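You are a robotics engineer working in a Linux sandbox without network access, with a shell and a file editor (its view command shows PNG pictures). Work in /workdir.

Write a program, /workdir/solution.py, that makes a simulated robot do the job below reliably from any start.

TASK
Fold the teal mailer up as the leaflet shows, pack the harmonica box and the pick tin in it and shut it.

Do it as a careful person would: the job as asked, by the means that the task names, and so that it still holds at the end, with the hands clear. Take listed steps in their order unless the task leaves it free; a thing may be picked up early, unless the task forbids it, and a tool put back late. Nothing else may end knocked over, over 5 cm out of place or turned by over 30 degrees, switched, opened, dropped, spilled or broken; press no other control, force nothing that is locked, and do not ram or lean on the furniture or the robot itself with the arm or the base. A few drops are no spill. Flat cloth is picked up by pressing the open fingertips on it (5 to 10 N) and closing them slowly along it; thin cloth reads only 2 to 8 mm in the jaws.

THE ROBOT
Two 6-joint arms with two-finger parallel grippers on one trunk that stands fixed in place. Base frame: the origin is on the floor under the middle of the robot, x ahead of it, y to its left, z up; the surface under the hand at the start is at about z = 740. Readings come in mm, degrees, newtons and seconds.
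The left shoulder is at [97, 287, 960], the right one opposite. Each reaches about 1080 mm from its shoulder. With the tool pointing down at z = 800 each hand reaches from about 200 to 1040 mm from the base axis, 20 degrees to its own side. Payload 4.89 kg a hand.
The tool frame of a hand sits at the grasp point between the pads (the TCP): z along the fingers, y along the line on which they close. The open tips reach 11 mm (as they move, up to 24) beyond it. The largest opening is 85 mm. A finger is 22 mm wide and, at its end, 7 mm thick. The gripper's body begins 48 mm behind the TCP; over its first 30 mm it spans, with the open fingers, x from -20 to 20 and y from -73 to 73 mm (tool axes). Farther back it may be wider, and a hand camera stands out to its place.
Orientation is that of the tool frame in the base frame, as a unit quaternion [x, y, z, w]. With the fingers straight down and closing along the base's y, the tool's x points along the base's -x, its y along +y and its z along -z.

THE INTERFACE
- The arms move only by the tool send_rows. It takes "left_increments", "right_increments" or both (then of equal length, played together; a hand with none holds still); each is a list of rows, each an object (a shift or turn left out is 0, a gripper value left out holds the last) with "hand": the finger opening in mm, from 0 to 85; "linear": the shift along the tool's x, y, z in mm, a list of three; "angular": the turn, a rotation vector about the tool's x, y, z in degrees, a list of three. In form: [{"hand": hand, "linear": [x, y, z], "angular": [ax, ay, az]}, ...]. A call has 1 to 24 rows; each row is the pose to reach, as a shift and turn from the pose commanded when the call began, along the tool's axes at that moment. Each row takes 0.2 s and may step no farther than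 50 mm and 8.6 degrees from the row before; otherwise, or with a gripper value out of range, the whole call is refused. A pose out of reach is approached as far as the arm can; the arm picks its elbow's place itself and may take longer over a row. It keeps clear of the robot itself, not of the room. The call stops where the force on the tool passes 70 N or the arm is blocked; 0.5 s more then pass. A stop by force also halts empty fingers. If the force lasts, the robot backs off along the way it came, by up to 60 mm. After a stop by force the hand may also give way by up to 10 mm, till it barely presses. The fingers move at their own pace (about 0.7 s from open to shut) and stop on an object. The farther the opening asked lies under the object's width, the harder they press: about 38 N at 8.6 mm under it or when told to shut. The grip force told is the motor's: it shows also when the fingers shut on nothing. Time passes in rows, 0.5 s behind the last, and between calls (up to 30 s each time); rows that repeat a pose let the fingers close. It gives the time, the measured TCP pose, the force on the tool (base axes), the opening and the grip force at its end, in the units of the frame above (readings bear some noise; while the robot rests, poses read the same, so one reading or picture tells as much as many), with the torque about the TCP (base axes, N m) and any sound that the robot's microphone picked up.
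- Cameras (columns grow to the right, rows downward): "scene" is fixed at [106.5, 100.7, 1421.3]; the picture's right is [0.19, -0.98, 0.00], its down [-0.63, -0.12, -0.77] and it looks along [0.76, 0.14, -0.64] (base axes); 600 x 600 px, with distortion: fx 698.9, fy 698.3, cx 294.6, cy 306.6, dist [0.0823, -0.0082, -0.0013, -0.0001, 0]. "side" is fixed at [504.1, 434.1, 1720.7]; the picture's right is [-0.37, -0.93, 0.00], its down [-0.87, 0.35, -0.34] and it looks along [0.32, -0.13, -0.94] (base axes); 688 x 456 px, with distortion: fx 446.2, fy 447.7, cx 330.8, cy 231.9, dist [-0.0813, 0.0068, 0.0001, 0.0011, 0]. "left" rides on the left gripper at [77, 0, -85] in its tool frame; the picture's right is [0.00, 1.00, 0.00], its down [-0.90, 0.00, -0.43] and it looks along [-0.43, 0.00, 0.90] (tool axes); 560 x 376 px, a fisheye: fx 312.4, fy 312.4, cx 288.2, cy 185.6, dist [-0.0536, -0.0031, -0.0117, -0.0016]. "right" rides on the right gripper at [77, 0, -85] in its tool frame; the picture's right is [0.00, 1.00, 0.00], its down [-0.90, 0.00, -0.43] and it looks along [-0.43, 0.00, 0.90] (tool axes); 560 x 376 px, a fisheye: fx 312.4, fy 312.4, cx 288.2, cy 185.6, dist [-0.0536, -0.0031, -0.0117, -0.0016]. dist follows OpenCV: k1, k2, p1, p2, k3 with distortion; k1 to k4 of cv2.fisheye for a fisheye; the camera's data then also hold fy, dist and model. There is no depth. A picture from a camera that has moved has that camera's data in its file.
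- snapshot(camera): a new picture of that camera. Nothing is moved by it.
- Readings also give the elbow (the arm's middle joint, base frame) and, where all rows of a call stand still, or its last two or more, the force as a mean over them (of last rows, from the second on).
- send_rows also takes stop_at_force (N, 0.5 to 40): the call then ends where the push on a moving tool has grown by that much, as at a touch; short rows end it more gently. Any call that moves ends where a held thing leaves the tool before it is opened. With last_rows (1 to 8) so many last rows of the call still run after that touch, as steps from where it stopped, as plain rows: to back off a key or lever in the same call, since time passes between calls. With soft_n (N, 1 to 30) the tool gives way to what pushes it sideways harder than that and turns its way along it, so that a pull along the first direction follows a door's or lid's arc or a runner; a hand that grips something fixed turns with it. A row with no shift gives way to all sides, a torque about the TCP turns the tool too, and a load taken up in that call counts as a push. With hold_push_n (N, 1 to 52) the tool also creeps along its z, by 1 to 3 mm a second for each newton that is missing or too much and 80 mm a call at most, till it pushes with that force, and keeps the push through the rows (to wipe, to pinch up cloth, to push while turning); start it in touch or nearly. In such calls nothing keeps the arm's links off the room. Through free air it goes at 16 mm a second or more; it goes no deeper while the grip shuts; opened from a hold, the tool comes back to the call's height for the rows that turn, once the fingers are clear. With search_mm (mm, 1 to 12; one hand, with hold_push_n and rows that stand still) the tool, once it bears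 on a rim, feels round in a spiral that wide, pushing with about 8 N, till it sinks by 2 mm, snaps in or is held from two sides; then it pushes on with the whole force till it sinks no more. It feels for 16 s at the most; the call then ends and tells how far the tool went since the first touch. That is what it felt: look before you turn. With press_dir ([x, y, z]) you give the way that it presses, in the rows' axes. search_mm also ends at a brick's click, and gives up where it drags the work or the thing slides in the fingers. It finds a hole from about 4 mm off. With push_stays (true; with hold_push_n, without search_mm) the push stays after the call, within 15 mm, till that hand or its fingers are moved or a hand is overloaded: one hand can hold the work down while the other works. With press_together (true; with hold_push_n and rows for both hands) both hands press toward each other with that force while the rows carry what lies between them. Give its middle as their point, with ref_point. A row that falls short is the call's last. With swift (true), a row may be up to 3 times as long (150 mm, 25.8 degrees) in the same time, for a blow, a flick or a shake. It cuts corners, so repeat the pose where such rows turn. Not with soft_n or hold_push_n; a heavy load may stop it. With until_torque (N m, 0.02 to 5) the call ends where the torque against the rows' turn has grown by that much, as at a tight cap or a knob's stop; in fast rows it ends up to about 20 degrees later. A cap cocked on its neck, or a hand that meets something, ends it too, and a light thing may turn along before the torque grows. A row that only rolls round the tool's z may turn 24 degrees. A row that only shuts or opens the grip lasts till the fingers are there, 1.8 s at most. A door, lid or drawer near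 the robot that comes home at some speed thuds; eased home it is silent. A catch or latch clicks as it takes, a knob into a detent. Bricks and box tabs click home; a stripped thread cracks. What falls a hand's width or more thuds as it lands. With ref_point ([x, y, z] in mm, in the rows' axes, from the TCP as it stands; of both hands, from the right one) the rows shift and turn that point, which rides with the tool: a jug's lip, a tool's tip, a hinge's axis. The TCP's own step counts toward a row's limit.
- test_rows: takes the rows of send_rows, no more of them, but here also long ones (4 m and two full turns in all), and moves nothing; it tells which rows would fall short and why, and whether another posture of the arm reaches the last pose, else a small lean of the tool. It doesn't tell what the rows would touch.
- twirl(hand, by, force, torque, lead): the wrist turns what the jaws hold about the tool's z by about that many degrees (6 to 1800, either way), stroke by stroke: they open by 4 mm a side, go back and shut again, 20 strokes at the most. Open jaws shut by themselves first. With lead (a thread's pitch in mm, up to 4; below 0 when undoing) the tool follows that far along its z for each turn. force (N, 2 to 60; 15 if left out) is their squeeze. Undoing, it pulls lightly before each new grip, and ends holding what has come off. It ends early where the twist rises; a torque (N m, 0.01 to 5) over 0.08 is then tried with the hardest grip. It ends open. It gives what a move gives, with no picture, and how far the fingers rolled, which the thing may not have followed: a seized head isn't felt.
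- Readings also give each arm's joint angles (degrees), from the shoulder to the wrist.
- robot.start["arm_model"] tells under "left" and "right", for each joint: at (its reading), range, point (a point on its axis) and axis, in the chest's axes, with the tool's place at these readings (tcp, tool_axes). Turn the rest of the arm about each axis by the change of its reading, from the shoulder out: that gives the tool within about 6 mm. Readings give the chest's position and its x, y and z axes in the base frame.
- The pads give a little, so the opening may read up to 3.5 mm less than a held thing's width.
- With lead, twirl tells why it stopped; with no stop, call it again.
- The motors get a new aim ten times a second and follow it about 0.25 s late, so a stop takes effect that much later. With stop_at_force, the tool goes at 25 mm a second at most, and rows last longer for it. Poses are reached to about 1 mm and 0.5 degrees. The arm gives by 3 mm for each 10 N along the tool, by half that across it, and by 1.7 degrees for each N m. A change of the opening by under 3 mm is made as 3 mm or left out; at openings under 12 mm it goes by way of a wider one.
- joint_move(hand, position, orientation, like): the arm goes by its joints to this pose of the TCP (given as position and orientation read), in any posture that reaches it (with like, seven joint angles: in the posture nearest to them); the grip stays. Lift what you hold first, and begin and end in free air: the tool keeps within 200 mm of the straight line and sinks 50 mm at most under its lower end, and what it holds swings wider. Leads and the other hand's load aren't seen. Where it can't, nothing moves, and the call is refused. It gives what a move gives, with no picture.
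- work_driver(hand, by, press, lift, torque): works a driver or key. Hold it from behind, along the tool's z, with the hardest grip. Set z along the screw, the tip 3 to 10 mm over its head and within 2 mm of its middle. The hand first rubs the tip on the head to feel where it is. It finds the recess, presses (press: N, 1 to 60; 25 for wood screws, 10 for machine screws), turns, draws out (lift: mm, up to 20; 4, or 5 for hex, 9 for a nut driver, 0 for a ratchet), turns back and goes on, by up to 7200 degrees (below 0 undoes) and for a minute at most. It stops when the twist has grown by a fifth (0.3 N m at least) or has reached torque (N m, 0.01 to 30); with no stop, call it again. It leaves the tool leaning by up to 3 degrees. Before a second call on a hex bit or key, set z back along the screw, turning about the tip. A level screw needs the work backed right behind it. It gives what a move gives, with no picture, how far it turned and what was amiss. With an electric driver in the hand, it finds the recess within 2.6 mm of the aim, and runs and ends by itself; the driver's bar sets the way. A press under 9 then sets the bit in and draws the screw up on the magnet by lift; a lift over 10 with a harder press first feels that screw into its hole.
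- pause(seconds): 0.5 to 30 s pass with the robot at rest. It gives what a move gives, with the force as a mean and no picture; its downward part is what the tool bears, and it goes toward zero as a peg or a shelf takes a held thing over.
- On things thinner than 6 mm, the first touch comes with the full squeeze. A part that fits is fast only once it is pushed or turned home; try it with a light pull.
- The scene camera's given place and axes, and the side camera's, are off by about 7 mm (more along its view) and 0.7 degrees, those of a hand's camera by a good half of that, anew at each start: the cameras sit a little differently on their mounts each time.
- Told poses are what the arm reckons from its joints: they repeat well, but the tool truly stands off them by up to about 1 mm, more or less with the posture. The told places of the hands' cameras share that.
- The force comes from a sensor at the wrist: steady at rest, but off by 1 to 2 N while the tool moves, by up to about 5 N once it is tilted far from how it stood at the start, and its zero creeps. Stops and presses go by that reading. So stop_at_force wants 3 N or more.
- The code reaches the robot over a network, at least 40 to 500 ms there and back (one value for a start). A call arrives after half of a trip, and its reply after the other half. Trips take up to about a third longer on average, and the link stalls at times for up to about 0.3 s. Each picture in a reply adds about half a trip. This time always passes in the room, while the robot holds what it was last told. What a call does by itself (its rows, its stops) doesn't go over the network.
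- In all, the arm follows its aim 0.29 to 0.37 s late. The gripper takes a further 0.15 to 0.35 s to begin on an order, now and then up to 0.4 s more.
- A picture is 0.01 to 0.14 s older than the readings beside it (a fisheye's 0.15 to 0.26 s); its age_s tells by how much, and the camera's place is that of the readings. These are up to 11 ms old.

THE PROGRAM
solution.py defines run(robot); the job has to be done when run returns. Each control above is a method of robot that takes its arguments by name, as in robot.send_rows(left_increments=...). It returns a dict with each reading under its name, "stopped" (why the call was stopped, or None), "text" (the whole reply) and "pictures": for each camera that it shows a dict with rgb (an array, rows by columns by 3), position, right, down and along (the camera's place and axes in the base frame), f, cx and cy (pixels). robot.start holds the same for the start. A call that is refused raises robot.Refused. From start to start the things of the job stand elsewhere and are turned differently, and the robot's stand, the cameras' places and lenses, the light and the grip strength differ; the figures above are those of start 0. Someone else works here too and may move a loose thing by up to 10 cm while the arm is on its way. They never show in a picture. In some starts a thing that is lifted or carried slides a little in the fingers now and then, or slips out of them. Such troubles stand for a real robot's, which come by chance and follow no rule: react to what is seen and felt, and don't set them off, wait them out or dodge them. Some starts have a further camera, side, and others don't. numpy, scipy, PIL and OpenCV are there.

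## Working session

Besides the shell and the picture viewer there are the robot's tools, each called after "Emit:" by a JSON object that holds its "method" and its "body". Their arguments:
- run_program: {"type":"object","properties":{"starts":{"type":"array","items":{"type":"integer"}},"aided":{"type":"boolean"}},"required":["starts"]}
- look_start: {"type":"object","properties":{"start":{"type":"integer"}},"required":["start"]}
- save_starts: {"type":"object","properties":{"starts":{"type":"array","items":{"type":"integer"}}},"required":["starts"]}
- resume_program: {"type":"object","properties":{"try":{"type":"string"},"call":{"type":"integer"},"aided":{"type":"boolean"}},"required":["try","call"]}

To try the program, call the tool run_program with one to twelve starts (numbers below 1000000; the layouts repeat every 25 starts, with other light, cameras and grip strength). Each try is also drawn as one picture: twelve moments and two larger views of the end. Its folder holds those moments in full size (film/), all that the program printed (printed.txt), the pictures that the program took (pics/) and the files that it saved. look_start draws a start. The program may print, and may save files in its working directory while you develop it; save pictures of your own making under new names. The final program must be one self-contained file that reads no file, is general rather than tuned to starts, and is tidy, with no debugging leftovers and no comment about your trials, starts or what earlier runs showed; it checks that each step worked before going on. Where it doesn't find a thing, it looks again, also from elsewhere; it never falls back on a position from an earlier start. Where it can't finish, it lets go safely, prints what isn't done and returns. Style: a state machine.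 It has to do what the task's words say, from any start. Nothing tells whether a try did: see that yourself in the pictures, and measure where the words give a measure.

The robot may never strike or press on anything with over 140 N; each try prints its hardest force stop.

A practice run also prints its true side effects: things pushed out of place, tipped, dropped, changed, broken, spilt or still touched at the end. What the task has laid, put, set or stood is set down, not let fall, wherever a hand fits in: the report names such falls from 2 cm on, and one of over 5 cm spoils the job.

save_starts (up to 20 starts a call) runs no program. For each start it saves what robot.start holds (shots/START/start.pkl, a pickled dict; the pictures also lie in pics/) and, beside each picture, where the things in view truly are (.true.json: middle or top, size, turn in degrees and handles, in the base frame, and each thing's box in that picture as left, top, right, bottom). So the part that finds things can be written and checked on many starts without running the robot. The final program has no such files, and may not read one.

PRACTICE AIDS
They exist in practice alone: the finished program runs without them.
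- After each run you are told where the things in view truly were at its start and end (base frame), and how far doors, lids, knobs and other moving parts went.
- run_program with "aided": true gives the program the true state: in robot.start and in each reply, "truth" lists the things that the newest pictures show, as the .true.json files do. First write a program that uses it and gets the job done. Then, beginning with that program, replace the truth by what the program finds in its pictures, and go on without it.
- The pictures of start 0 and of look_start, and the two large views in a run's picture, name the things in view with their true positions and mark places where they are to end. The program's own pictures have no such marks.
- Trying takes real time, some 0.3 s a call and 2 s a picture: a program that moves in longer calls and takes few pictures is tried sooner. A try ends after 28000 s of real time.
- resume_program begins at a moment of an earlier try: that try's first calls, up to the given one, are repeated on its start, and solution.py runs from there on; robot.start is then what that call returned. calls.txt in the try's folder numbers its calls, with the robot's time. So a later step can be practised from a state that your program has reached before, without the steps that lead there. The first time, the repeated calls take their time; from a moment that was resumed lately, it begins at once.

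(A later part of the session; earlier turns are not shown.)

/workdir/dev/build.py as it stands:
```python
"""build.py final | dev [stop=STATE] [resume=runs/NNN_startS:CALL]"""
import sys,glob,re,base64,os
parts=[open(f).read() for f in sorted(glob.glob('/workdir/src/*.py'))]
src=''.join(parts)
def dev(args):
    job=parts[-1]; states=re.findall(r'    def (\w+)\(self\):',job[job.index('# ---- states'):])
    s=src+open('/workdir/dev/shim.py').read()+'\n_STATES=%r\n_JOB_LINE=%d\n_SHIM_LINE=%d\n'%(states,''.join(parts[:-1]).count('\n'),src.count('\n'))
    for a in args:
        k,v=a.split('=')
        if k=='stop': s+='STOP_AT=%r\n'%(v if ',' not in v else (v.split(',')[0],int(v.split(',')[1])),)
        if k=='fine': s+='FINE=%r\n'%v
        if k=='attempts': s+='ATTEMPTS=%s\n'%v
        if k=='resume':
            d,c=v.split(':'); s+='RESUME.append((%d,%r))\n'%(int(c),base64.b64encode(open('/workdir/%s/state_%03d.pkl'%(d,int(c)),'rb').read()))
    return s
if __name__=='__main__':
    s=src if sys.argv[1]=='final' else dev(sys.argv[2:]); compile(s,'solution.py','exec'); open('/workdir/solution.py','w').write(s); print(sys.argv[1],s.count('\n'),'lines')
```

```bash
cd /workdir && cat src/f_job.py
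```

```text
# ---------------------------------------------------------------- the job
# Places on the table are given in the frame of its near edge: x along it, y into the table.

EDGE_PLACE = planar(-560, 53, 0)
SIDE_PLACE = {1: planar(-525, 125, 33), -1: planar(-475, 128, 35)}
BACK_PLACE = planar(-515, 82, 0)
ITEM_PLACE = {"right": vec(-220, 150, 0), "left": vec(-880, 140, 0)}
HUB = vec(0, 17, CARD)
ATTEMPTS = 4


class Job:
    """The state machine. Each state does one step, checks it and returns the next state."""

    def __init__(self, robot):
        self.robot, self.arms = robot, Arms(robot)
        self.mounts = {(camera, k): 0.0 for camera in CAMERAS for k in range(6)}
        self.table = planar(0, 0, TABLE_YAW, TABLE_Z)
        self.mailer = Mailer()
        self.tin = Item("pick tin", "yellow", (61, 39, 17), 4, bright_sides=False)
        self.harmonica = Item("harmonica box", "red", (108, 33, 21), 0.5, bright_sides=True)
        self.side = 1
        self.holder = self.grip = self.load = None
        self.loose = {}
        self.to_do = ["folding the mailer", "packing the pick tin", "packing the harmonica box",
                      "shutting the lid"]

    def run(self):
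        state, setbacks = self.survey, Counter()
        while state:
            try:
                state = state()
            except Setback as why:
                print(f"{state.__name__.replace('_', ' ')}: {why}")
                step = (state.__name__, self.side, self.to_do[0])
                setbacks[step] += 1
                again = setbacks[step] < ATTEMPTS
                self.let_go(keep=self.holder if again and isinstance(why, Flaw) else None)
                state = self.fallback(state) if again else None
        print("Not done: " + ", ".join(self.to_do) if self.to_do else "The mailer is packed and shut.")

    def fallback(self, state):
        """The state from which an interrupted step can be made anew."""
        return {self.crease_back: self.lay_at_edge,
                self.raise_side: self.review_side,
                self.roll_side: self.review_side,
                self.press_tab: self.review_side,
                self.pack_item: self.check_packed,
                self.check_packed: self.fetch_item}.get(state, state)

    @property
    def packing(self):
        """The item to be packed next, the hand for it and the height at which it is to lie."""
        if self.tin.name in self.to_do[0]:
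            return self.tin, "right", CARD
        return self.harmonica, "left", CARD + self.tin.height

    # ---- looking

    @property
    def box(self):
        return self.mailer.pose()

    @property
    def folds(self):
        return self.mailer.state

    def look(self, *cameras):
        views = []
        for camera in cameras or CAMERAS:
            picture = self.arms.take(self.robot.snapshot(camera=camera))["pictures"][camera]
            views.append(View(camera, picture, self.mounts))
            if camera == self.holder:  # the card's cut edge between the jaws is as brown as wood
                views[-1].hide(apply(self.arms.pose(camera), JAWS))
        return views

    def hover(self, points, heading=0.0):
        """Bring open hands to rest over the points, for a look."""
        goals = {hand: tips_at(within_reach(hand, point, 780), pointing_down(heading), 85)
                 for hand, point in points.items()}
        self.arms.travel(goals, dict.fromkeys(goals, 85), then={h: [g] * 2 for h, g in goals.items()})

    def see_mailer(self, views, folds=None):
        """Fit the mailer's place and the given folds to the views; tell whether it fits."""
        believed = dict(self.folds)
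        folds = {key if isinstance(key, tuple) else (key,): angles for key, angles in (folds or {}).items()}
        for radius in (0, 140):
            if radius:
                self.folds.update(believed)
                for reach, turns in ((radius, np.arange(-40, 41, 8)), (30, np.arange(-6, 7, 3))):
                    search(self.mailer, views, (self.box, reach, reach), self.folds["yaw"] + turns,
                           CARD + 0.4 * self.folds["back"], 4)
            for group, angles in folds.items():
                scan(self.mailer, views, group, angles)
            free = [fold for group in folds for fold in group if fold != "floor" or self.folds[fold]]
            count, _ = refine(self.mailer, views, {**PLACE_SPREAD, **dict.fromkeys(free, 8.0)})
            if count > 40 and agreement(self.mailer, views) > 0.9:
                return True
        self.folds.update(believed)
        return False

    def find_mailer(self, folds=None):
        """Look at the free mailer from both sides, and from other places if need be."""
        tipping = {"floor": (0, self.folds["back"])} if 20 < self.folds["back"] < 60 else {}
        folds = {**tipping, **self.loose, **(folds or {})}
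        for ahead, heading, height in ((30, 0, 0), (-40, -30, 60), (90, 25, 60)):
            middle = apply(self.box, (0, 25, CLEAR_HEIGHT + 15 + height)) + X * ahead
            self.hover({"left": middle + 150 * Y, "right": middle - 180 * Y}, heading)
            if self.see_mailer(self.look(), folds):
                return
        raise Setback("the mailer is not seen as it should be")

    def check_mailer(self, folds=None, least_slide=3.0):
        """Look at the mailer from where the hands are, and follow any slide in the fingers."""
        believed = self.box
        if not self.see_mailer(self.look(), folds):
            raise Setback("the mailer is not as expected")
        if self.holder:
            # The pinch places the mailer better than the pictures do, except along the wall.
            off = inverse(believed) @ self.box
            if abs(off[1, 3]) > 8 or abs(yaw_of(off)) > 4:
                raise Setback("the mailer has shifted in the fingers")
            slide = off[0, 3] if abs(off[0, 3]) > least_slide else 0.0
            self.mailer.put(believed @ shift(slide, 0, 0))
            self.grip = shift(-slide, 0, 0) @ self.grip

    def see_item(self, item, views, area):
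        """Search the area for the item; tell whether a view bears the find out."""
        believed, top = dict(item.state), item.state.get("z", 0.0) + item.height
        level = planar(area[0][0, 3], area[0][1, 3], yaw_of(area[0]), TABLE_Z)
        search(item, views, (level, *area[1:]), range(0, 180, 15), top, 4)
        search(item, views, (planar(item.state["x"], item.state["y"], 0, TABLE_Z), 20, 20),
               range(0, 180, 6), top, 2)
        refine(item, views, PLACE_SPREAD, (5, 3, 3))
        if any(agreement(item, [view]) > 0.8 for view in views):
            return True
        item.state = believed
        return False

    def find_item(self, item, hand):
        """Search the near part of the table, from several places if need be."""
        item.state["z"] = 0.0
        for along in (None, -300, -480) if hand == "right" else (None, -1050, -800, -600):
            if along:
                self.hover({hand: apply(self.table, (along, 120, 320))})
            if self.see_item(item, self.look("scene", hand), (self.table @ shift(-730, 160, 0), 560, 165)):
                return
        raise Setback(f"the {item.name} is not found")

    # ---- handling

    def move(self, paths, grip=None, speed=45.0):
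        """Move along paths that are given in the mailer's frame."""
        self.arms.move({hand: [self.box @ pose for pose in path] for hand, path in paths.items()},
                       grip, speed)

    def reach(self, paths, grip=None, height=CLEAR_HEIGHT):
        """As move, but come to the first poses from above."""
        paths = {hand: [self.box @ pose for pose in path] for hand, path in paths.items()}
        self.arms.travel({hand: path[0] for hand, path in paths.items()}, grip, height,
                         {hand: path[1:] for hand, path in paths.items()})

    def held(self, front):
        """The holding hand's pose, in the mailer's frame, with the front wall at this angle."""
        return crease("front", front) @ self.grip

    def front_frame(self):
        return crease("back", -self.folds["floor"]) @ crease("front", self.folds["front"])

    def pinch_front(self, hand):
        self.arms.grasp(hand, 0, 1.5, 6)
        self.holder = hand
        self.grip = inverse(self.box @ self.front_frame()) @ self.arms.aim[hand]

    def hold_at(self, side, place):
        """Have this side's hand hold the front wall upright, with the mailer at the place."""
        hand = SIDE_NAME[side]
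        if self.holder != hand:
            self.find_mailer()
            pinch = self.front_frame() @ front_pinch(side)
            self.reach({hand: [backed(pinch, 70), pinch, pinch]}, {hand: 36})
            self.pinch_front(hand)
        start, goal = self.box, self.table @ place
        floor, front = self.folds["floor"], self.folds["front"]
        path = [start @ crease("back", (part - 1) * floor) @ self.held(front + part * (90 - front))
                for part in steps(0, 1, 7 / max(7, floor, 90 - front))]
        if len(path) > 1 or distance(start, goal) > 15 or abs(wrap(yaw_of(goal) - yaw_of(start))) > 4:
            path += [blend(start, goal, part) @ self.held(90) for part in steps(0, 1, 0.12) + [1, 1]]
            self.folds.update(floor=0.0, front=90.0)
            try:
                self.arms.move({hand: path}, speed=25)
            finally:
                self.mailer.put(self.arms.aim[hand] @ inverse(self.held(90)))
            self.check_mailer({"back": range(25, 95, 8)})

    def let_go(self, keep):
        """Set down what is carried, open the fingers and draw the hands away, but for one to keep."""
        arms, hands = self.arms, [hand for hand in HANDS if hand != keep]
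        for hand in hands:
            try:
                if self.load is not None and hand in arms.holds:
                    far = distance(arms.aim[hand], self.load) > 40
                    arms.travel({hand: raised(self.load, 12)}, height=CLEAR_HEIGHT if far else 0)
                    arms.lower(hand, 18)
                if arms.opening(hand) > 1.5:
                    arms.set_fingers(hand, min(85, arms.opening(hand) + 20))
            except Setback as why:
                print(f"letting go: {why}")
        self.holder, self.load = keep, None
        for hand in hands:
            try:
                away = backed(arms.aim[hand], 80 if arms.aim[hand][2, 3] < TABLE_Z + CLEAR_HEIGHT else 0)
                arms.move({hand: [away, raised(away, max(0, TABLE_Z + CLEAR_HEIGHT - away[2, 3]))]}, speed=30)
            except Setback as why:
                print(f"drawing back: {why}")

    def approach(self, item, hand, pose_over):
        """Come over the item until a look from there finds it where the hand is aimed."""
        for _ in range(5):
            aimed, pose = item.pose(), backed(pose_over(), 95)
            self.arms.travel({hand: pose}, {hand: 85}, then={hand: [pose] * 2},
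                             height=CLEAR_HEIGHT if distance(self.arms.aim[hand], pose) > 130 else 0)
            if not self.see_item(item, self.look(hand), (aimed, 50, 50)):
                self.find_item(item, hand)
            elif distance(aimed, item.pose()) < 15:
                return
        raise Setback(f"the {item.name} does not stay in place")

    def pick(self, item, hand, lengthwise):
        """Take the item from the table, with the jaws across its length or its width."""
        width = item.length if lengthwise else item.width

        def grasp_pose():
            heading = wrap(item.state["yaw"] + (90 if lengthwise else 0) + 10, 180) - 10
            return tips_at(apply(item.pose(), (0, 0, item.height - 11.5)), pointing_down(heading), width)

        self.approach(item, hand, grasp_pose)
        pose = grasp_pose()
        self.arms.move({hand: [raised(pose, 45), raised(pose, 22)]}, {hand: min(85, width + 26)}, speed=22)
        if self.arms.lower(hand, 22) > 2:
            raise Setback("the fingers have come down on something")
        self.arms.grasp(hand, width - 4.5, width - 2.5, width + 4)
        self.load = pose
        return width

    def drag(self, presses, motions, depth):
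        """Press fingertips on something and lead it over the table through the motions."""
        self.arms.travel({hand: raised(pose, 35) for hand, pose in presses.items()},
                         dict.fromkeys(presses, 0), height=100)
        down = {hand: raised(pose, -depth) for hand, pose in presses.items()}
        paths = {}
        for hand, pose in down.items():
            tip = apply(pose, (0, 0, tip_reach(0)))
            path = [shift(*(apply(motion, tip) - tip)) @ pose for motion in motions]
            paths[hand] = [raised(presses[hand], 4), pose, pose] + path + [path[-1], raised(path[-1], 25)]
        self.arms.move(paths, speed=18)

    # ---- states

    def survey(self):
        """Find the blank and the table's edge, and measure on the blank how the cameras sit."""
        self.mounts.update(dict.fromkeys(self.mounts, 0.0))
        area = (planar(750, 280, TABLE_YAW, TABLE_Z), 500, 240)
        for ahead in (None, 550, 720):
            if ahead:
                self.hover({"left": vec(ahead, 520, TABLE_Z + 340),
                            "right": vec(ahead - 100, -50, TABLE_Z + 340)})
            views = self.look()
            self.mailer.put(area[0])
            search(self.mailer, views, area, range(0, 360, 8), CARD, 6)
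            refine(self.mailer, views, PLACE_SPREAD, (16, 10, 6, 3), CAMERAS)
            if agreement(self.mailer, views) > 0.85:
                break
        else:
            raise Setback("the blank is not found")
        middle = apply(self.box, (0, 45, 0))
        for left_heading, right_heading, height in ((50, 20, 230), (-70, 90, 310)):
            goals = {"left": tips_at(within_reach("left", middle + Z * height, 760),
                                     pointing_down(left_heading), 85),
                     "right": tips_at(within_reach("right", middle + vec(-220, -240, height), 760),
                                      pointing_down(right_heading, 12), 85)}
            self.arms.move({hand: [goal] * 4 for hand, goal in goals.items()})
            views += self.look("left", "right")
        _, doubt = refine(self.mailer, views, PLACE_SPREAD, (12, 8, 5, 3, 3), CAMERAS)
        if min(agreement(self.mailer, [view]) for view in views) < 0.7 or max(doubt["x"], doubt["y"]) > 1:
            raise Setback("the views of the blank do not agree")
        self.table, contrast = find_table_edge(views)
        if contrast < 0.25:
            raise Setback("the table's edge is not clear")
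        return self.park_tin

    def park_tin(self):
        """Set the tin aside, off the stretch of the table's edge that the folding needs."""
        self.find_item(self.tin, "right")
        width = self.pick(self.tin, "right", lengthwise=False)
        place = apply(self.table, ITEM_PLACE["right"])
        pose = tips_at(place + Z * (self.tin.height - 11.5), pointing_down(70), width)
< truncated lines 298-351 >
...anchor(3, -6, -6), speed=15)
            self.move({"left": swing(0, 102) + swing(102, 102) + swing(102, 58)})
            away = back_anchor(0)
            self.move({"right": [backed(away, 15), shift(130, 0, 30) @ away, shift(200, -20, 150) @ away]})
            self.move({"left": swing(58, 0) + swing(0, 0) * 2})
            self.folds.update(back=40.0)
        self.check_mailer({"back": range(0, 60, 8)})
        if self.folds["back"] < 25:
            raise Setback("the back wall has not taken its crease")
        self.loose.update(front=range(0, 95, 10), back=range(25, 95, 8))
        return self.fold_ears

    def fold_ears(self):
        """Fold the side's two ears far in, since they spring back by half."""
        side, hand = self.side, SIDE_NAME[self.side]
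        self.hold_at(-side, SIDE_PLACE[side])
        out, ears = shift(side * 40, 0, 0), {}
        for wall in ("front", "back"):
            tilt = self.folds[wall]
            most = np.interp(tilt, (50, 80), (135, 172))
            path = [ear_push(side, wall, tilt, angle)
                    for angle in [-19] + steps(-19, most, 22) + [most] * 5 + steps(most, 65, 28)]
            if wall == "front":
                self.reach({hand: [backed(path[0], 70), backed(path[0], 25)]}, {hand: 0}, height=150)
            else:
                path = [out @ path[0]] + path
            clear = [shift(side * 70, -30, 10) @ path[-1]] if wall == "front" else [ear_view(side)] * 3
            self.move({hand: path + [out @ path[-1]] + clear})
            self.folds[f"{hand} {wall} ear"] = most / 2
            ears[f"{hand} {wall} ear"] = (0, most / 2)
        self.check_mailer(ears)
        if min(self.folds[ear] for ear in ears) < 20:
            raise Flaw("an ear still sticks out")
        return self.raise_side

    def raise_side(self):
        """Get a fingertip under the side flap, lifting the mailer for it if need be; stand it up."""
        side, hand = self.side, SIDE_NAME[self.side]
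        outer, bend = self.folds[hand + " outer"], self.folds[hand + " top"] + self.folds[hand + " inner"]
        self.loose[hand + " outer"] = range(0, 105, 12)
        if outer > 30:
            path = [side_push(side, angle, 50, 45) for angle in steps(outer - 30, 91, 12)]
            self.reach({hand: [shift(side * 60, 0, 0) @ path[0]] + path + path[-1:]}, {hand: 0})
        else:
            # A front wall that is not locked yet is eased back, so that the floor hangs level.
            lift, sweep = (48, 60) if side > 0 else (90, 90)
            eased = [self.held(angle) for angle in steps(90, lift, 8)]
            push = [side_push(side, *point, np.clip(bend, 0, 40)) for point in SIDE_SWEEP]
            self.move({hand: [side_scoop(side, 232, 70)], self.holder: eased}, {hand: 0})
            lifted = [raised(eased[-1], 42)] * 3 + [raised(self.held(sweep), 15), self.held(sweep)]
            self.move({hand: [side_scoop(side, 232, 2), side_scoop(side, 203, 2)] + push,
                       self.holder: lifted}, speed=30)
            self.move({self.holder: [self.held(angle) for angle in steps(sweep, 90, 8) + [90, 90]]})
        self.folds.update({f"{hand} {part}": 88.0 for part in ("outer", "front ear", "back ear")})
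        self.check_mailer({hand + " outer": range(0, 105, 12)})
        if self.folds[hand + " outer"] < 70:
            raise Flaw("the side wall is not up")
        return self.roll_side

    def roll_side(self):
        """Roll the inner wall over the ears, close to its creases, and squeeze it upright."""
        side, hand = self.side, SIDE_NAME[self.side]
        curled = self.folds[hand + " top"] > 30
        self.loose[FLAP[side]] = ROLLED_SHAPES
        self.folds.update(zip(FLAP[side], LOCKED))
        self.move({hand: [inner_finger(side, x, z, 0, lean)
                          for x, z, lean in (OVER_CURL if curled else OVER_FLAP) + TOP_CREASE]})
        if curled:
            # A curled flap slips from under opening fingers, so these fetch it from outside.
            self.move({hand: [inner_finger(side, 100, 105, 0, 15), inner_finger(side, 165, 90, 0, 50)]})
        width, points = (34, CURL_ENTRY + INNER_ROLL[2:]) if curled else (46, INNER_ROLL)
        self.arms.set_fingers(hand, width)
        self.move({hand: [inner_finger(side, x, z, width, lean) for x, z, lean in points]})
        self.move({hand: [inner_finger(side, 67.5, 23, 18)] * 3}, {hand: 18})
        self.move({hand: [inner_finger(side, 75, 27, 10)] * 2}, {hand: 10})
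        self.arms.set_fingers(hand, 6)
        if not 7 < self.arms.opening(hand) < 13:
            raise Flaw(f"the doubled wall reads {self.arms.opening(hand):.1f} mm")
        self.move({hand: [inner_finger(side, 75, 20, 10)]})
        self.move({hand: [inner_finger(side, 70, z, 20) for z in (18, 16, 14, 12, 12, 12)]}, {hand: 20})
        self.move({hand: [inner_finger(side, 70, 80, 20)]})
        return self.press_tab

    def press_tab(self):
        """Press on the doubled wall until its tab has clicked into the floor."""
        side, hand = self.side, SIDE_NAME[self.side]
        self.reach({hand: [wall_top_press(side, 83.5, 74)] * 2}, {hand: 0}, height=0)
        for depth in (55, 51, 47):
            self.move({hand: [wall_top_press(side, x, z) for x in (83.5, 81)
                              for z in (72, depth, depth, depth, 72)]}, speed=12)
            if self.arms.clicked:
                break
        self.move({hand: [wall_top_press(side, 80, 120)] + [wall_top_press(side, 190, 170)] * 3})
        self.check_mailer({FLAP[side]: ROLLED_SHAPES})
        if self.folds[hand + " outer"] < (70 if self.arms.clicked else 82):
            raise Flaw("the tab has not caught")
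        self.folds.update(zip(FLAP[side], LOCKED))
        self.arms.clicked = False
        self.loose = {"back": range(25, 95, 8), "front": (45, 70, 90)} if side > 0 else {}
        return self.raise_back if side > 0 else self.fold_tuck

    def review_side(self):
        """See how far the side has got after a setback."""
        side, hand = self.side, SIDE_NAME[self.side]
        self.hold_at(-side, SIDE_PLACE[side])
        self.reach({hand: [side_scoop(side, 215, 110)] * 3}, {hand: 0})
        self.check_mailer({folds: angles for folds, angles in self.loose.items() if hand in str(folds)})
        outer = self.folds[hand + " outer"]
        if outer > 78:
            self.reach({hand: [wall_top_press(side, 83.5, 130)]}, height=150)
            return self.press_tab
        return self.raise_side if outer > 30 else self.fold_ears

    def raise_back(self):
        """Push the back wall upright; its ear slides into the locked side and stays there."""
        self.hold_at(-1, BACK_PLACE)
        start = self.folds["back"]
        self.reach({"right": [lid_push(start - 14, 170), lid_push(start - 10)]}, {"right": 0}, height=150)
        self.move({"right": [lid_push(angle) for angle in steps(start - 10, 96, 10) + [96, 96, 85, 72]]
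                   + [lid_push(72, 170)] * 3}, speed=28)
        self.folds["back"] = 88.0
        self.check_mailer({"back": range(40, 95, 8), "lid": (0,), "tuck": (0,)}, least_slide=10)
        if self.folds["back"] < 80:
            raise Flaw("the back wall does not stay up")
        return self.change_hands

    def change_hands(self):
        """The right hand takes over the front wall, to free the left one for the other side."""
        if self.holder:
            self.move({"right": [shift(230, -40, 230) @ frame(leaning_in(1, 20), ORIGIN)]})
            self.hold_at(-1, SIDE_PLACE[-1])
            pinch, giver = crease("front", 90) @ front_pinch(1), self.held(90)
            self.move({"right": [backed(pinch, 110), backed(pinch, 50), pinch, pinch]}, {"right": 25})
            self.pinch_front("right")
            self.arms.set_fingers("left", 25)
            self.move({"left": [backed(giver, 70)]})
            self.check_mailer()
        self.side = -1
        return self.fold_ears

    def fold_tuck(self):
        """Crease the tuck flap, not too far, as its spring keeps the lid shut; lean the lid back."""
        self.hold_at(1, SIDE_PLACE[-1])
        self.check_mailer({"lid": range(-30, 20, 8), "tuck": range(0, 70, 12)})
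        lid, tuck = self.folds["lid"], self.folds["tuck"]
        pinch = tuck_pinch(lid, tuck)
        self.reach({"left": [backed(pinch, 50), pinch, pinch]}, {"left": 40})
        self.arms.grasp("left", 0, 1.5, 6)
        self.loose = {"lid": range(-40, 20, 8), "tuck": range(0, 90, 12)}
        begin, most, end = vec(lid, tuck), vec(-60, 118), vec(LID_LEAN, 62)
        self.move({"left": [tuck_pinch(*begin + k * (most - begin)) for k in steps(0, 1, 0.1) + [1, 1]]
                   + [tuck_pinch(*most + k * (end - most)) for k in steps(0, 1, 0.2)]})
        self.arms.set_fingers("left", 40)
        self.move({"left": [backed(tuck_pinch(*end), 45)] + [wing_hand(-1, 170, 220, 30, 44, 40)] * 3})
        self.folds.update(lid=LID_LEAN, tuck=60.0)
        self.check_mailer(self.loose)
        if self.folds["tuck"] < 35 or self.folds["lid"] > -12:
            raise Flaw("the tuck flap or the lid has not taken its crease")
        return self.fold_wings

    def roll_wing(self, side):
        """Roll the wing flat against the lid and pinch it there."""
        hand = SIDE_NAME[side]
        self.loose[hand + " wing"] = (0, 35, 70, 100)
        self.move({hand: [wing_hand(side, 160, 115, -28, 44), wing_hand(side, 116, 91, -28, 44)]
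                   + [wing_hand(side, x, 91, ahead, 44) for x, ahead in WING_ROLL]}, {hand: 44})
        self.move({hand: [wing_hand(side, 47, 91, 5, 6)] * 4}, {hand: 0})
        if not 4.8 < self.arms.opening(hand) < 10:
            raise Setback(f"the {hand} wing is not in the pinch")

    def fold_wings(self):
        """Fold both wings flat and keep them so a while, that they stay square to the lid."""
        if self.holder is None:
            self.hold_at(1, SIDE_PLACE[-1])
            self.reach({"left": [wing_hand(-1, 170, 220, 30, 44, 40)]})
        self.roll_wing(-1)
        self.arms.set_fingers("right", 30)
        self.holder = None
        self.move({"right": [backed(self.held(90), 90), wing_hand(1, 170, 190, 50, 44, 45)]}, {"right": 44})
        self.roll_wing(1)
        self.arms.pause(4)
        for width, points in WING_RELEASE:
            self.move({hand: [wing_hand(side, *point, width) for point in points]
                       for side, hand in SIDE_NAME.items()}, dict.fromkeys(HANDS, width))
        self.move({hand: [wing_hand(side, 200, 220, 38, 44, 30)] for side, hand in SIDE_NAME.items()})
        self.folds.update({"left wing": 100.0, "right wing": 100.0})
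        self.find_mailer()
        if min(self.folds["left wing"], self.folds["right wing"]) < 80:
            raise Setback("a wing stands too far out")
        self.to_do.pop(0)
        return self.fetch_item

    def fetch_item(self):
        """Find the item, and slide it nearer if the hand cannot come straight down on it."""
        item, hand, _ = self.packing

        def press():
            out = from_shoulder(hand, item.pose()[:3, 3])
            axes = pointing_down(math.degrees(math.atan2(out[1], out[0])), 36)
            return touching(apply(item.pose(), (0, 0, item.height)) + 4 * unit(out), axes, -Z)

        for _ in range(4):
            self.find_item(item, hand)
            if np.linalg.norm(from_shoulder(hand, item.pose()[:3, 3])) < 850:
                return self.pack_item
            self.approach(item, hand, press)
            way = apply(self.table, ITEM_PLACE[hand]) - item.pose()[:3, 3]
            self.drag({hand: press()}, [shift(*way)], 3)
            self.arms.move({hand: [backed(raised(self.arms.aim[hand], 60), 40)] * 3})
        raise Setback(f"the {item.name} stays out of reach")

    def pack_item(self):
        """Carry the item in from its side, ahead of the lid, and set it down."""
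        item, hand, floor = self.packing
        side, other = (1, "left") if hand == "right" else (-1, "right")
        self.hover({other: apply(self.box, (0, 0, CLEAR_HEIGHT + 15)) + vec(30, side * 180, 0)})
        width = self.pick(item, hand, lengthwise=side > 0)
        rest = floor + item.height - 11.5

        def over(*points):
            return {hand: [packing_hand(hand, width, *point) for point in points]}

        self.arms.move({hand: [raised(self.load, 18)] * 2})
        self.check_mailer()
        self.move(over((side * 175, -32, 28, 0), (side * 175, -32, 92, 14), (0, -32, 92, 14),
                       (0, -8, rest + 42, 14), (0, -8, rest + 18, 3), *[(0, -8, rest + 10, 0)] * 2), speed=35)
        self.arms.lower(hand, 10 + floor)
        self.load = None
        self.arms.set_fingers(hand, width + 5)
        self.move(over((0, -8, rest + 16, 0), (0, -8, rest + 42, 14), (0, -20, 150, 14)))
        return self.check_packed

    def check_packed(self):
        """Look down into the mailer for the item."""
        item, hand, floor = self.packing
        self.reach({hand: [packing_hand(hand, 85, 0, -25, CLEAR_HEIGHT, 14)] * 3}, {hand: 85})
        self.check_mailer()
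        item.state["z"] = floor
        if not self.see_item(item, self.look(hand), (self.box, 45, 25)):
            raise Setback(f"the {item.name} is not in the mailer")
        self.to_do.pop(0)
        return self.fetch_item if item is self.tin else self.shut_lid

    def shut_lid(self):
        """Swing the lid over, bend the tuck flap in behind the front wall and press it home."""
        self.find_mailer()
        start = self.folds["lid"] - 12
        entry = lid_span(start, 80, -25)
        self.reach({"right": [box_anchor(130), box_anchor(70)], "left": [backed(entry, 70)]},
                   {"right": 56, "left": 80})
        self.move({"right": [box_anchor(54.5)] * 2, "left": [entry]}, speed=25)
        self.move({"left": [lid_span(lid, 80, -30) for lid in steps(start, 42, 10) + [42]]})
        self.move({"left": [lid_span(42, 54, -32)] * 2}, {"left": 54})
        for tuck in (75, 97, 117):
            width, tilt = span_for(41, tuck)
            self.move({"left": [lid_span(41, width, tilt)] * 2}, {"left": width})
        self.move({"left": [lid_span(lid, width, span_for(lid, 117)[1]) for lid in (46, 50, 55, 60, 64, 64)]})
        self.move({"left": [lid_span(65, 52, 20)] * 2}, {"left": 52})
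        home = lid_span(95, 52, 0)
        self.move({"left": [lid_span(lid, 52, tilt) for lid, tilt in LID_PRESS]
                   + [home] * 3 + [raised(home, 40)]})
        self.move({"right": [box_anchor(100), box_anchor(200)],
                   "left": [raised(home, 70)] + [lid_view()] * 4}, dict.fromkeys(HANDS, 85))
        self.folds.update(lid=91.0, tuck=88.0)
        self.loose = {("lid", "tuck"): LID_SHAPES}
        self.check_mailer(self.loose)
        if self.folds["lid"] < 84:
            raise Setback("the lid has sprung open")
        self.to_do.pop(0)
        return None


def run(robot):
    Job(robot).run()
```

```bash
cd /workdir && python3 dev/build.py dev && wc -l solution.py && python3 -c "import ast;ast.parse(open('solution.py').read())" && rm -rf tmp/src_033 && cp -r src tmp/src_033 && tail -80 solution.py
```

```text
dev 1461 lines
1461 solution.py
def _ab(k): return ''.join(w[0] for w in k.split()) if ' ' in k else k[0]
def _log(*a): open('log.txt', 'a').write(' '.join(str(x) for x in a) + '\n')
class _Robot:
    def __init__(s, r):
        s.r = r; s.start = r.start; s.Refused = r.Refused; s.n = 0; s.truth = {}; s.fresh = {}; s.job = None; s.see(r.start); s.pics = []
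    def see(s, r):
        t = r.get('truth')
        if isinstance(t, dict): t = t.get('things')
        if t: s.fresh = {x['name']: x for x in t}; s.truth.update(s.fresh)
        s.clock = r.get('clock')
    def where(s):
        fs = [f for f in traceback.extract_stack() if f.name in Job.__dict__ and f.name not in ('run', 'move', 'reach', 'look') and f.lineno < _SHIM_LINE and f.lineno > _JOB_LINE]
        return '>'.join('%s:%d' % (f.name, f.lineno - _JOB_LINE) for f in fs[-2:])
    def line(s, r):
        B = s.job.box; R = B[:3, :3].T; m = s.truth.get('teal mailer'); t = ''
        if m: t = 'box%s y%.0f t%s ' % (apply(inverse(B), m['centre']).round(), wrap(m['yaw'] - yaw_of(B)), m['tilt'])
        ang = ' '.join('%s=%.0f' % (_ab(k), s.fresh['teal mailer ' + n]['now']) for k, n in _TN.items() if 'teal mailer ' + n in s.fresh and abs(s.fresh['teal mailer ' + n]['now']) > 2.5)
        _log('%d t%.0f %s %sL%s R%s w%.1f/%.1f %s %s %s' % (s.n, r['clock'], s.where(), t, (R @ r['left_force']).round(), (R @ r['right_force']).round(), r['left_opening'], r['right_opening'], ang, r.get('heard') or '', (r.get('stopped') or '')[:60]))
    def call(s, name, **kw):
        r = getattr(s.r, name)(**kw); s.n += 1; s.see(r)
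        if name != 'snapshot': s.line(r)
        else: s.pics.append('%03d_%s' % (s.n, kw['camera']))
        return r
    def send_rows(s, **kw): return s.call('send_rows', **kw)
    def snapshot(s, **kw): return s.call('snapshot', **kw)
    def pause(s, **kw): return s.call('pause', **kw)
def _pack(j):
    return dict(mounts=dict(j.mounts), table=j.table, things=[dict(t.state) for t in (j.mailer, j.tin, j.harmonica)], aim=dict(j.arms.aim), holds=dict(j.arms.holds),
                rest={k: v for k, v in j.__dict__.items() if k not in ('robot', 'arms', 'mounts', 'table', 'mailer', 'tin', 'harmonica') and not callable(v)})
def _wrap_state(name):
    f = getattr(Job, name)
    def g(j):
        R = j.robot; _log('== %s side %d call %d' % (name, j.side, R.n))
        pickle.dump((name, _pack(j)), open('state_%03d.pkl' % R.n, 'wb'))
        if STOP_AT == name or STOP_AT == (name, j.side): return None
        try: return f(j)
        except Setback as e: _log('!! SETBACK', e); raise
    g.__name__ = name; setattr(Job, name, g)
def _wrap_see():
    f, fi = Job.see_mailer, Job.see_item
    def g(j, views, folds=None, *a, **k):
        R = j.robot; before = dict(j.folds); t0 = time.process_time(); ok = f(j, views, folds, *a, **k); dt = time.process_time() - t0
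        open('sees.pkl', 'ab').write(pickle.dumps((R.pics[-len(views):], 'mailer', before, folds, dict(j.folds), dict(j.mounts), dict(R.truth), R.where())))
        m = R.truth.get('teal mailer'); e = ''
        if m: e = 'err%s y%.1f' % (apply(inverse(j.box), m['centre'])[:2], wrap(m['yaw'] - j.folds['yaw']))
        _log('  see', R.where(), ok, '%.2f' % agreement(j.mailer, views), e, 'moved %.1f' % math.hypot(before['x'] - j.folds['x'], before['y'] - j.folds['y']),
             ' '.join('%s=%.0f/%s' % (_ab(k), j.folds[k], round(R.truth.get('teal mailer ' + _TN[k], {}).get('now', -999))) for g in folds or () for k in (g if isinstance(g, tuple) else (g,))), '%.1fs' % dt)
        return ok
    def gi(j, it, views, *a, **k):
        R = j.robot; before = dict(it.state); ok = fi(j, it, views, *a, **k); m = R.truth.get(it.name); e = ''
        open('sees.pkl', 'ab').write(pickle.dumps((R.pics[-len(views):], it.name, before, a, dict(it.state), dict(j.mounts), dict(R.truth), R.where())))
        if m: e = 'err%s y%.1f t%s' % (apply(inverse(it.pose()), m['centre']), wrap(m['yaw'] - it.state['yaw'], 180), m['tilt'])
        _log('  see', it.name, ok, ['%.2f' % agreement(it, [v]) for v in views], e)
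        return ok
    Job.see_mailer, Job.see_item = g, gi
def _wrap_send():
    f = Arms.send
    def g(a, rows, grip, **o):
        if o or not FINE or not any(n in a.robot.where() for n in FINE.split(',')): return f(a, rows, grip, **o)
        for k in range(0, len(rows), 1):
            t = f(a, rows[k:k + 1], grip)
            if t: return t
    Arms.send = g
def run(robot):
    _wrap_send()
    R = _Robot(robot); _wrap_see()
    for name in _STATES: _wrap_state(name)
    j = R.job = Job(R)
    if RESUME:
        R.n, (name, d) = min(((n, pickle.loads(base64.b64decode(b))) for n, b in RESUME),
                             key=lambda e: sum(distance(e[1][1]['aim'][h], j.arms.aim[h]) for h in HANDS))
        j.mounts.update(d['mounts']); j.table = d['table']; j.arms.aim = d['aim']; j.arms.holds = d['holds']; j.__dict__.update(d['rest'])
        for t, s in zip((j.mailer, j.tin, j.harmonica), d['things']): t.state = s
        j.survey = getattr(j, name)
    j.run()
    print('t=%.0f' % (R.clock or 0), ' '.join('%s=%.0f' % (_ab(k), R.truth['teal mailer ' + n]['now']) for k, n in _TN.items() if R.truth.get('teal mailer ' + n, {}).get('now') is not None))

_STATES=['survey', 'park_tin', 'lay_at_edge', 'crease_back', 'fold_ears', 'raise_side', 'roll_side', 'press_tab', 'review_side', 'raise_back', 'change_hands', 'fold_tuck', 'fold_wings', 'fetch_item', 'pack_item', 'check_packed', 'shut_lid']
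_JOB_LINE=745
_SHIM_LINE=1369
```

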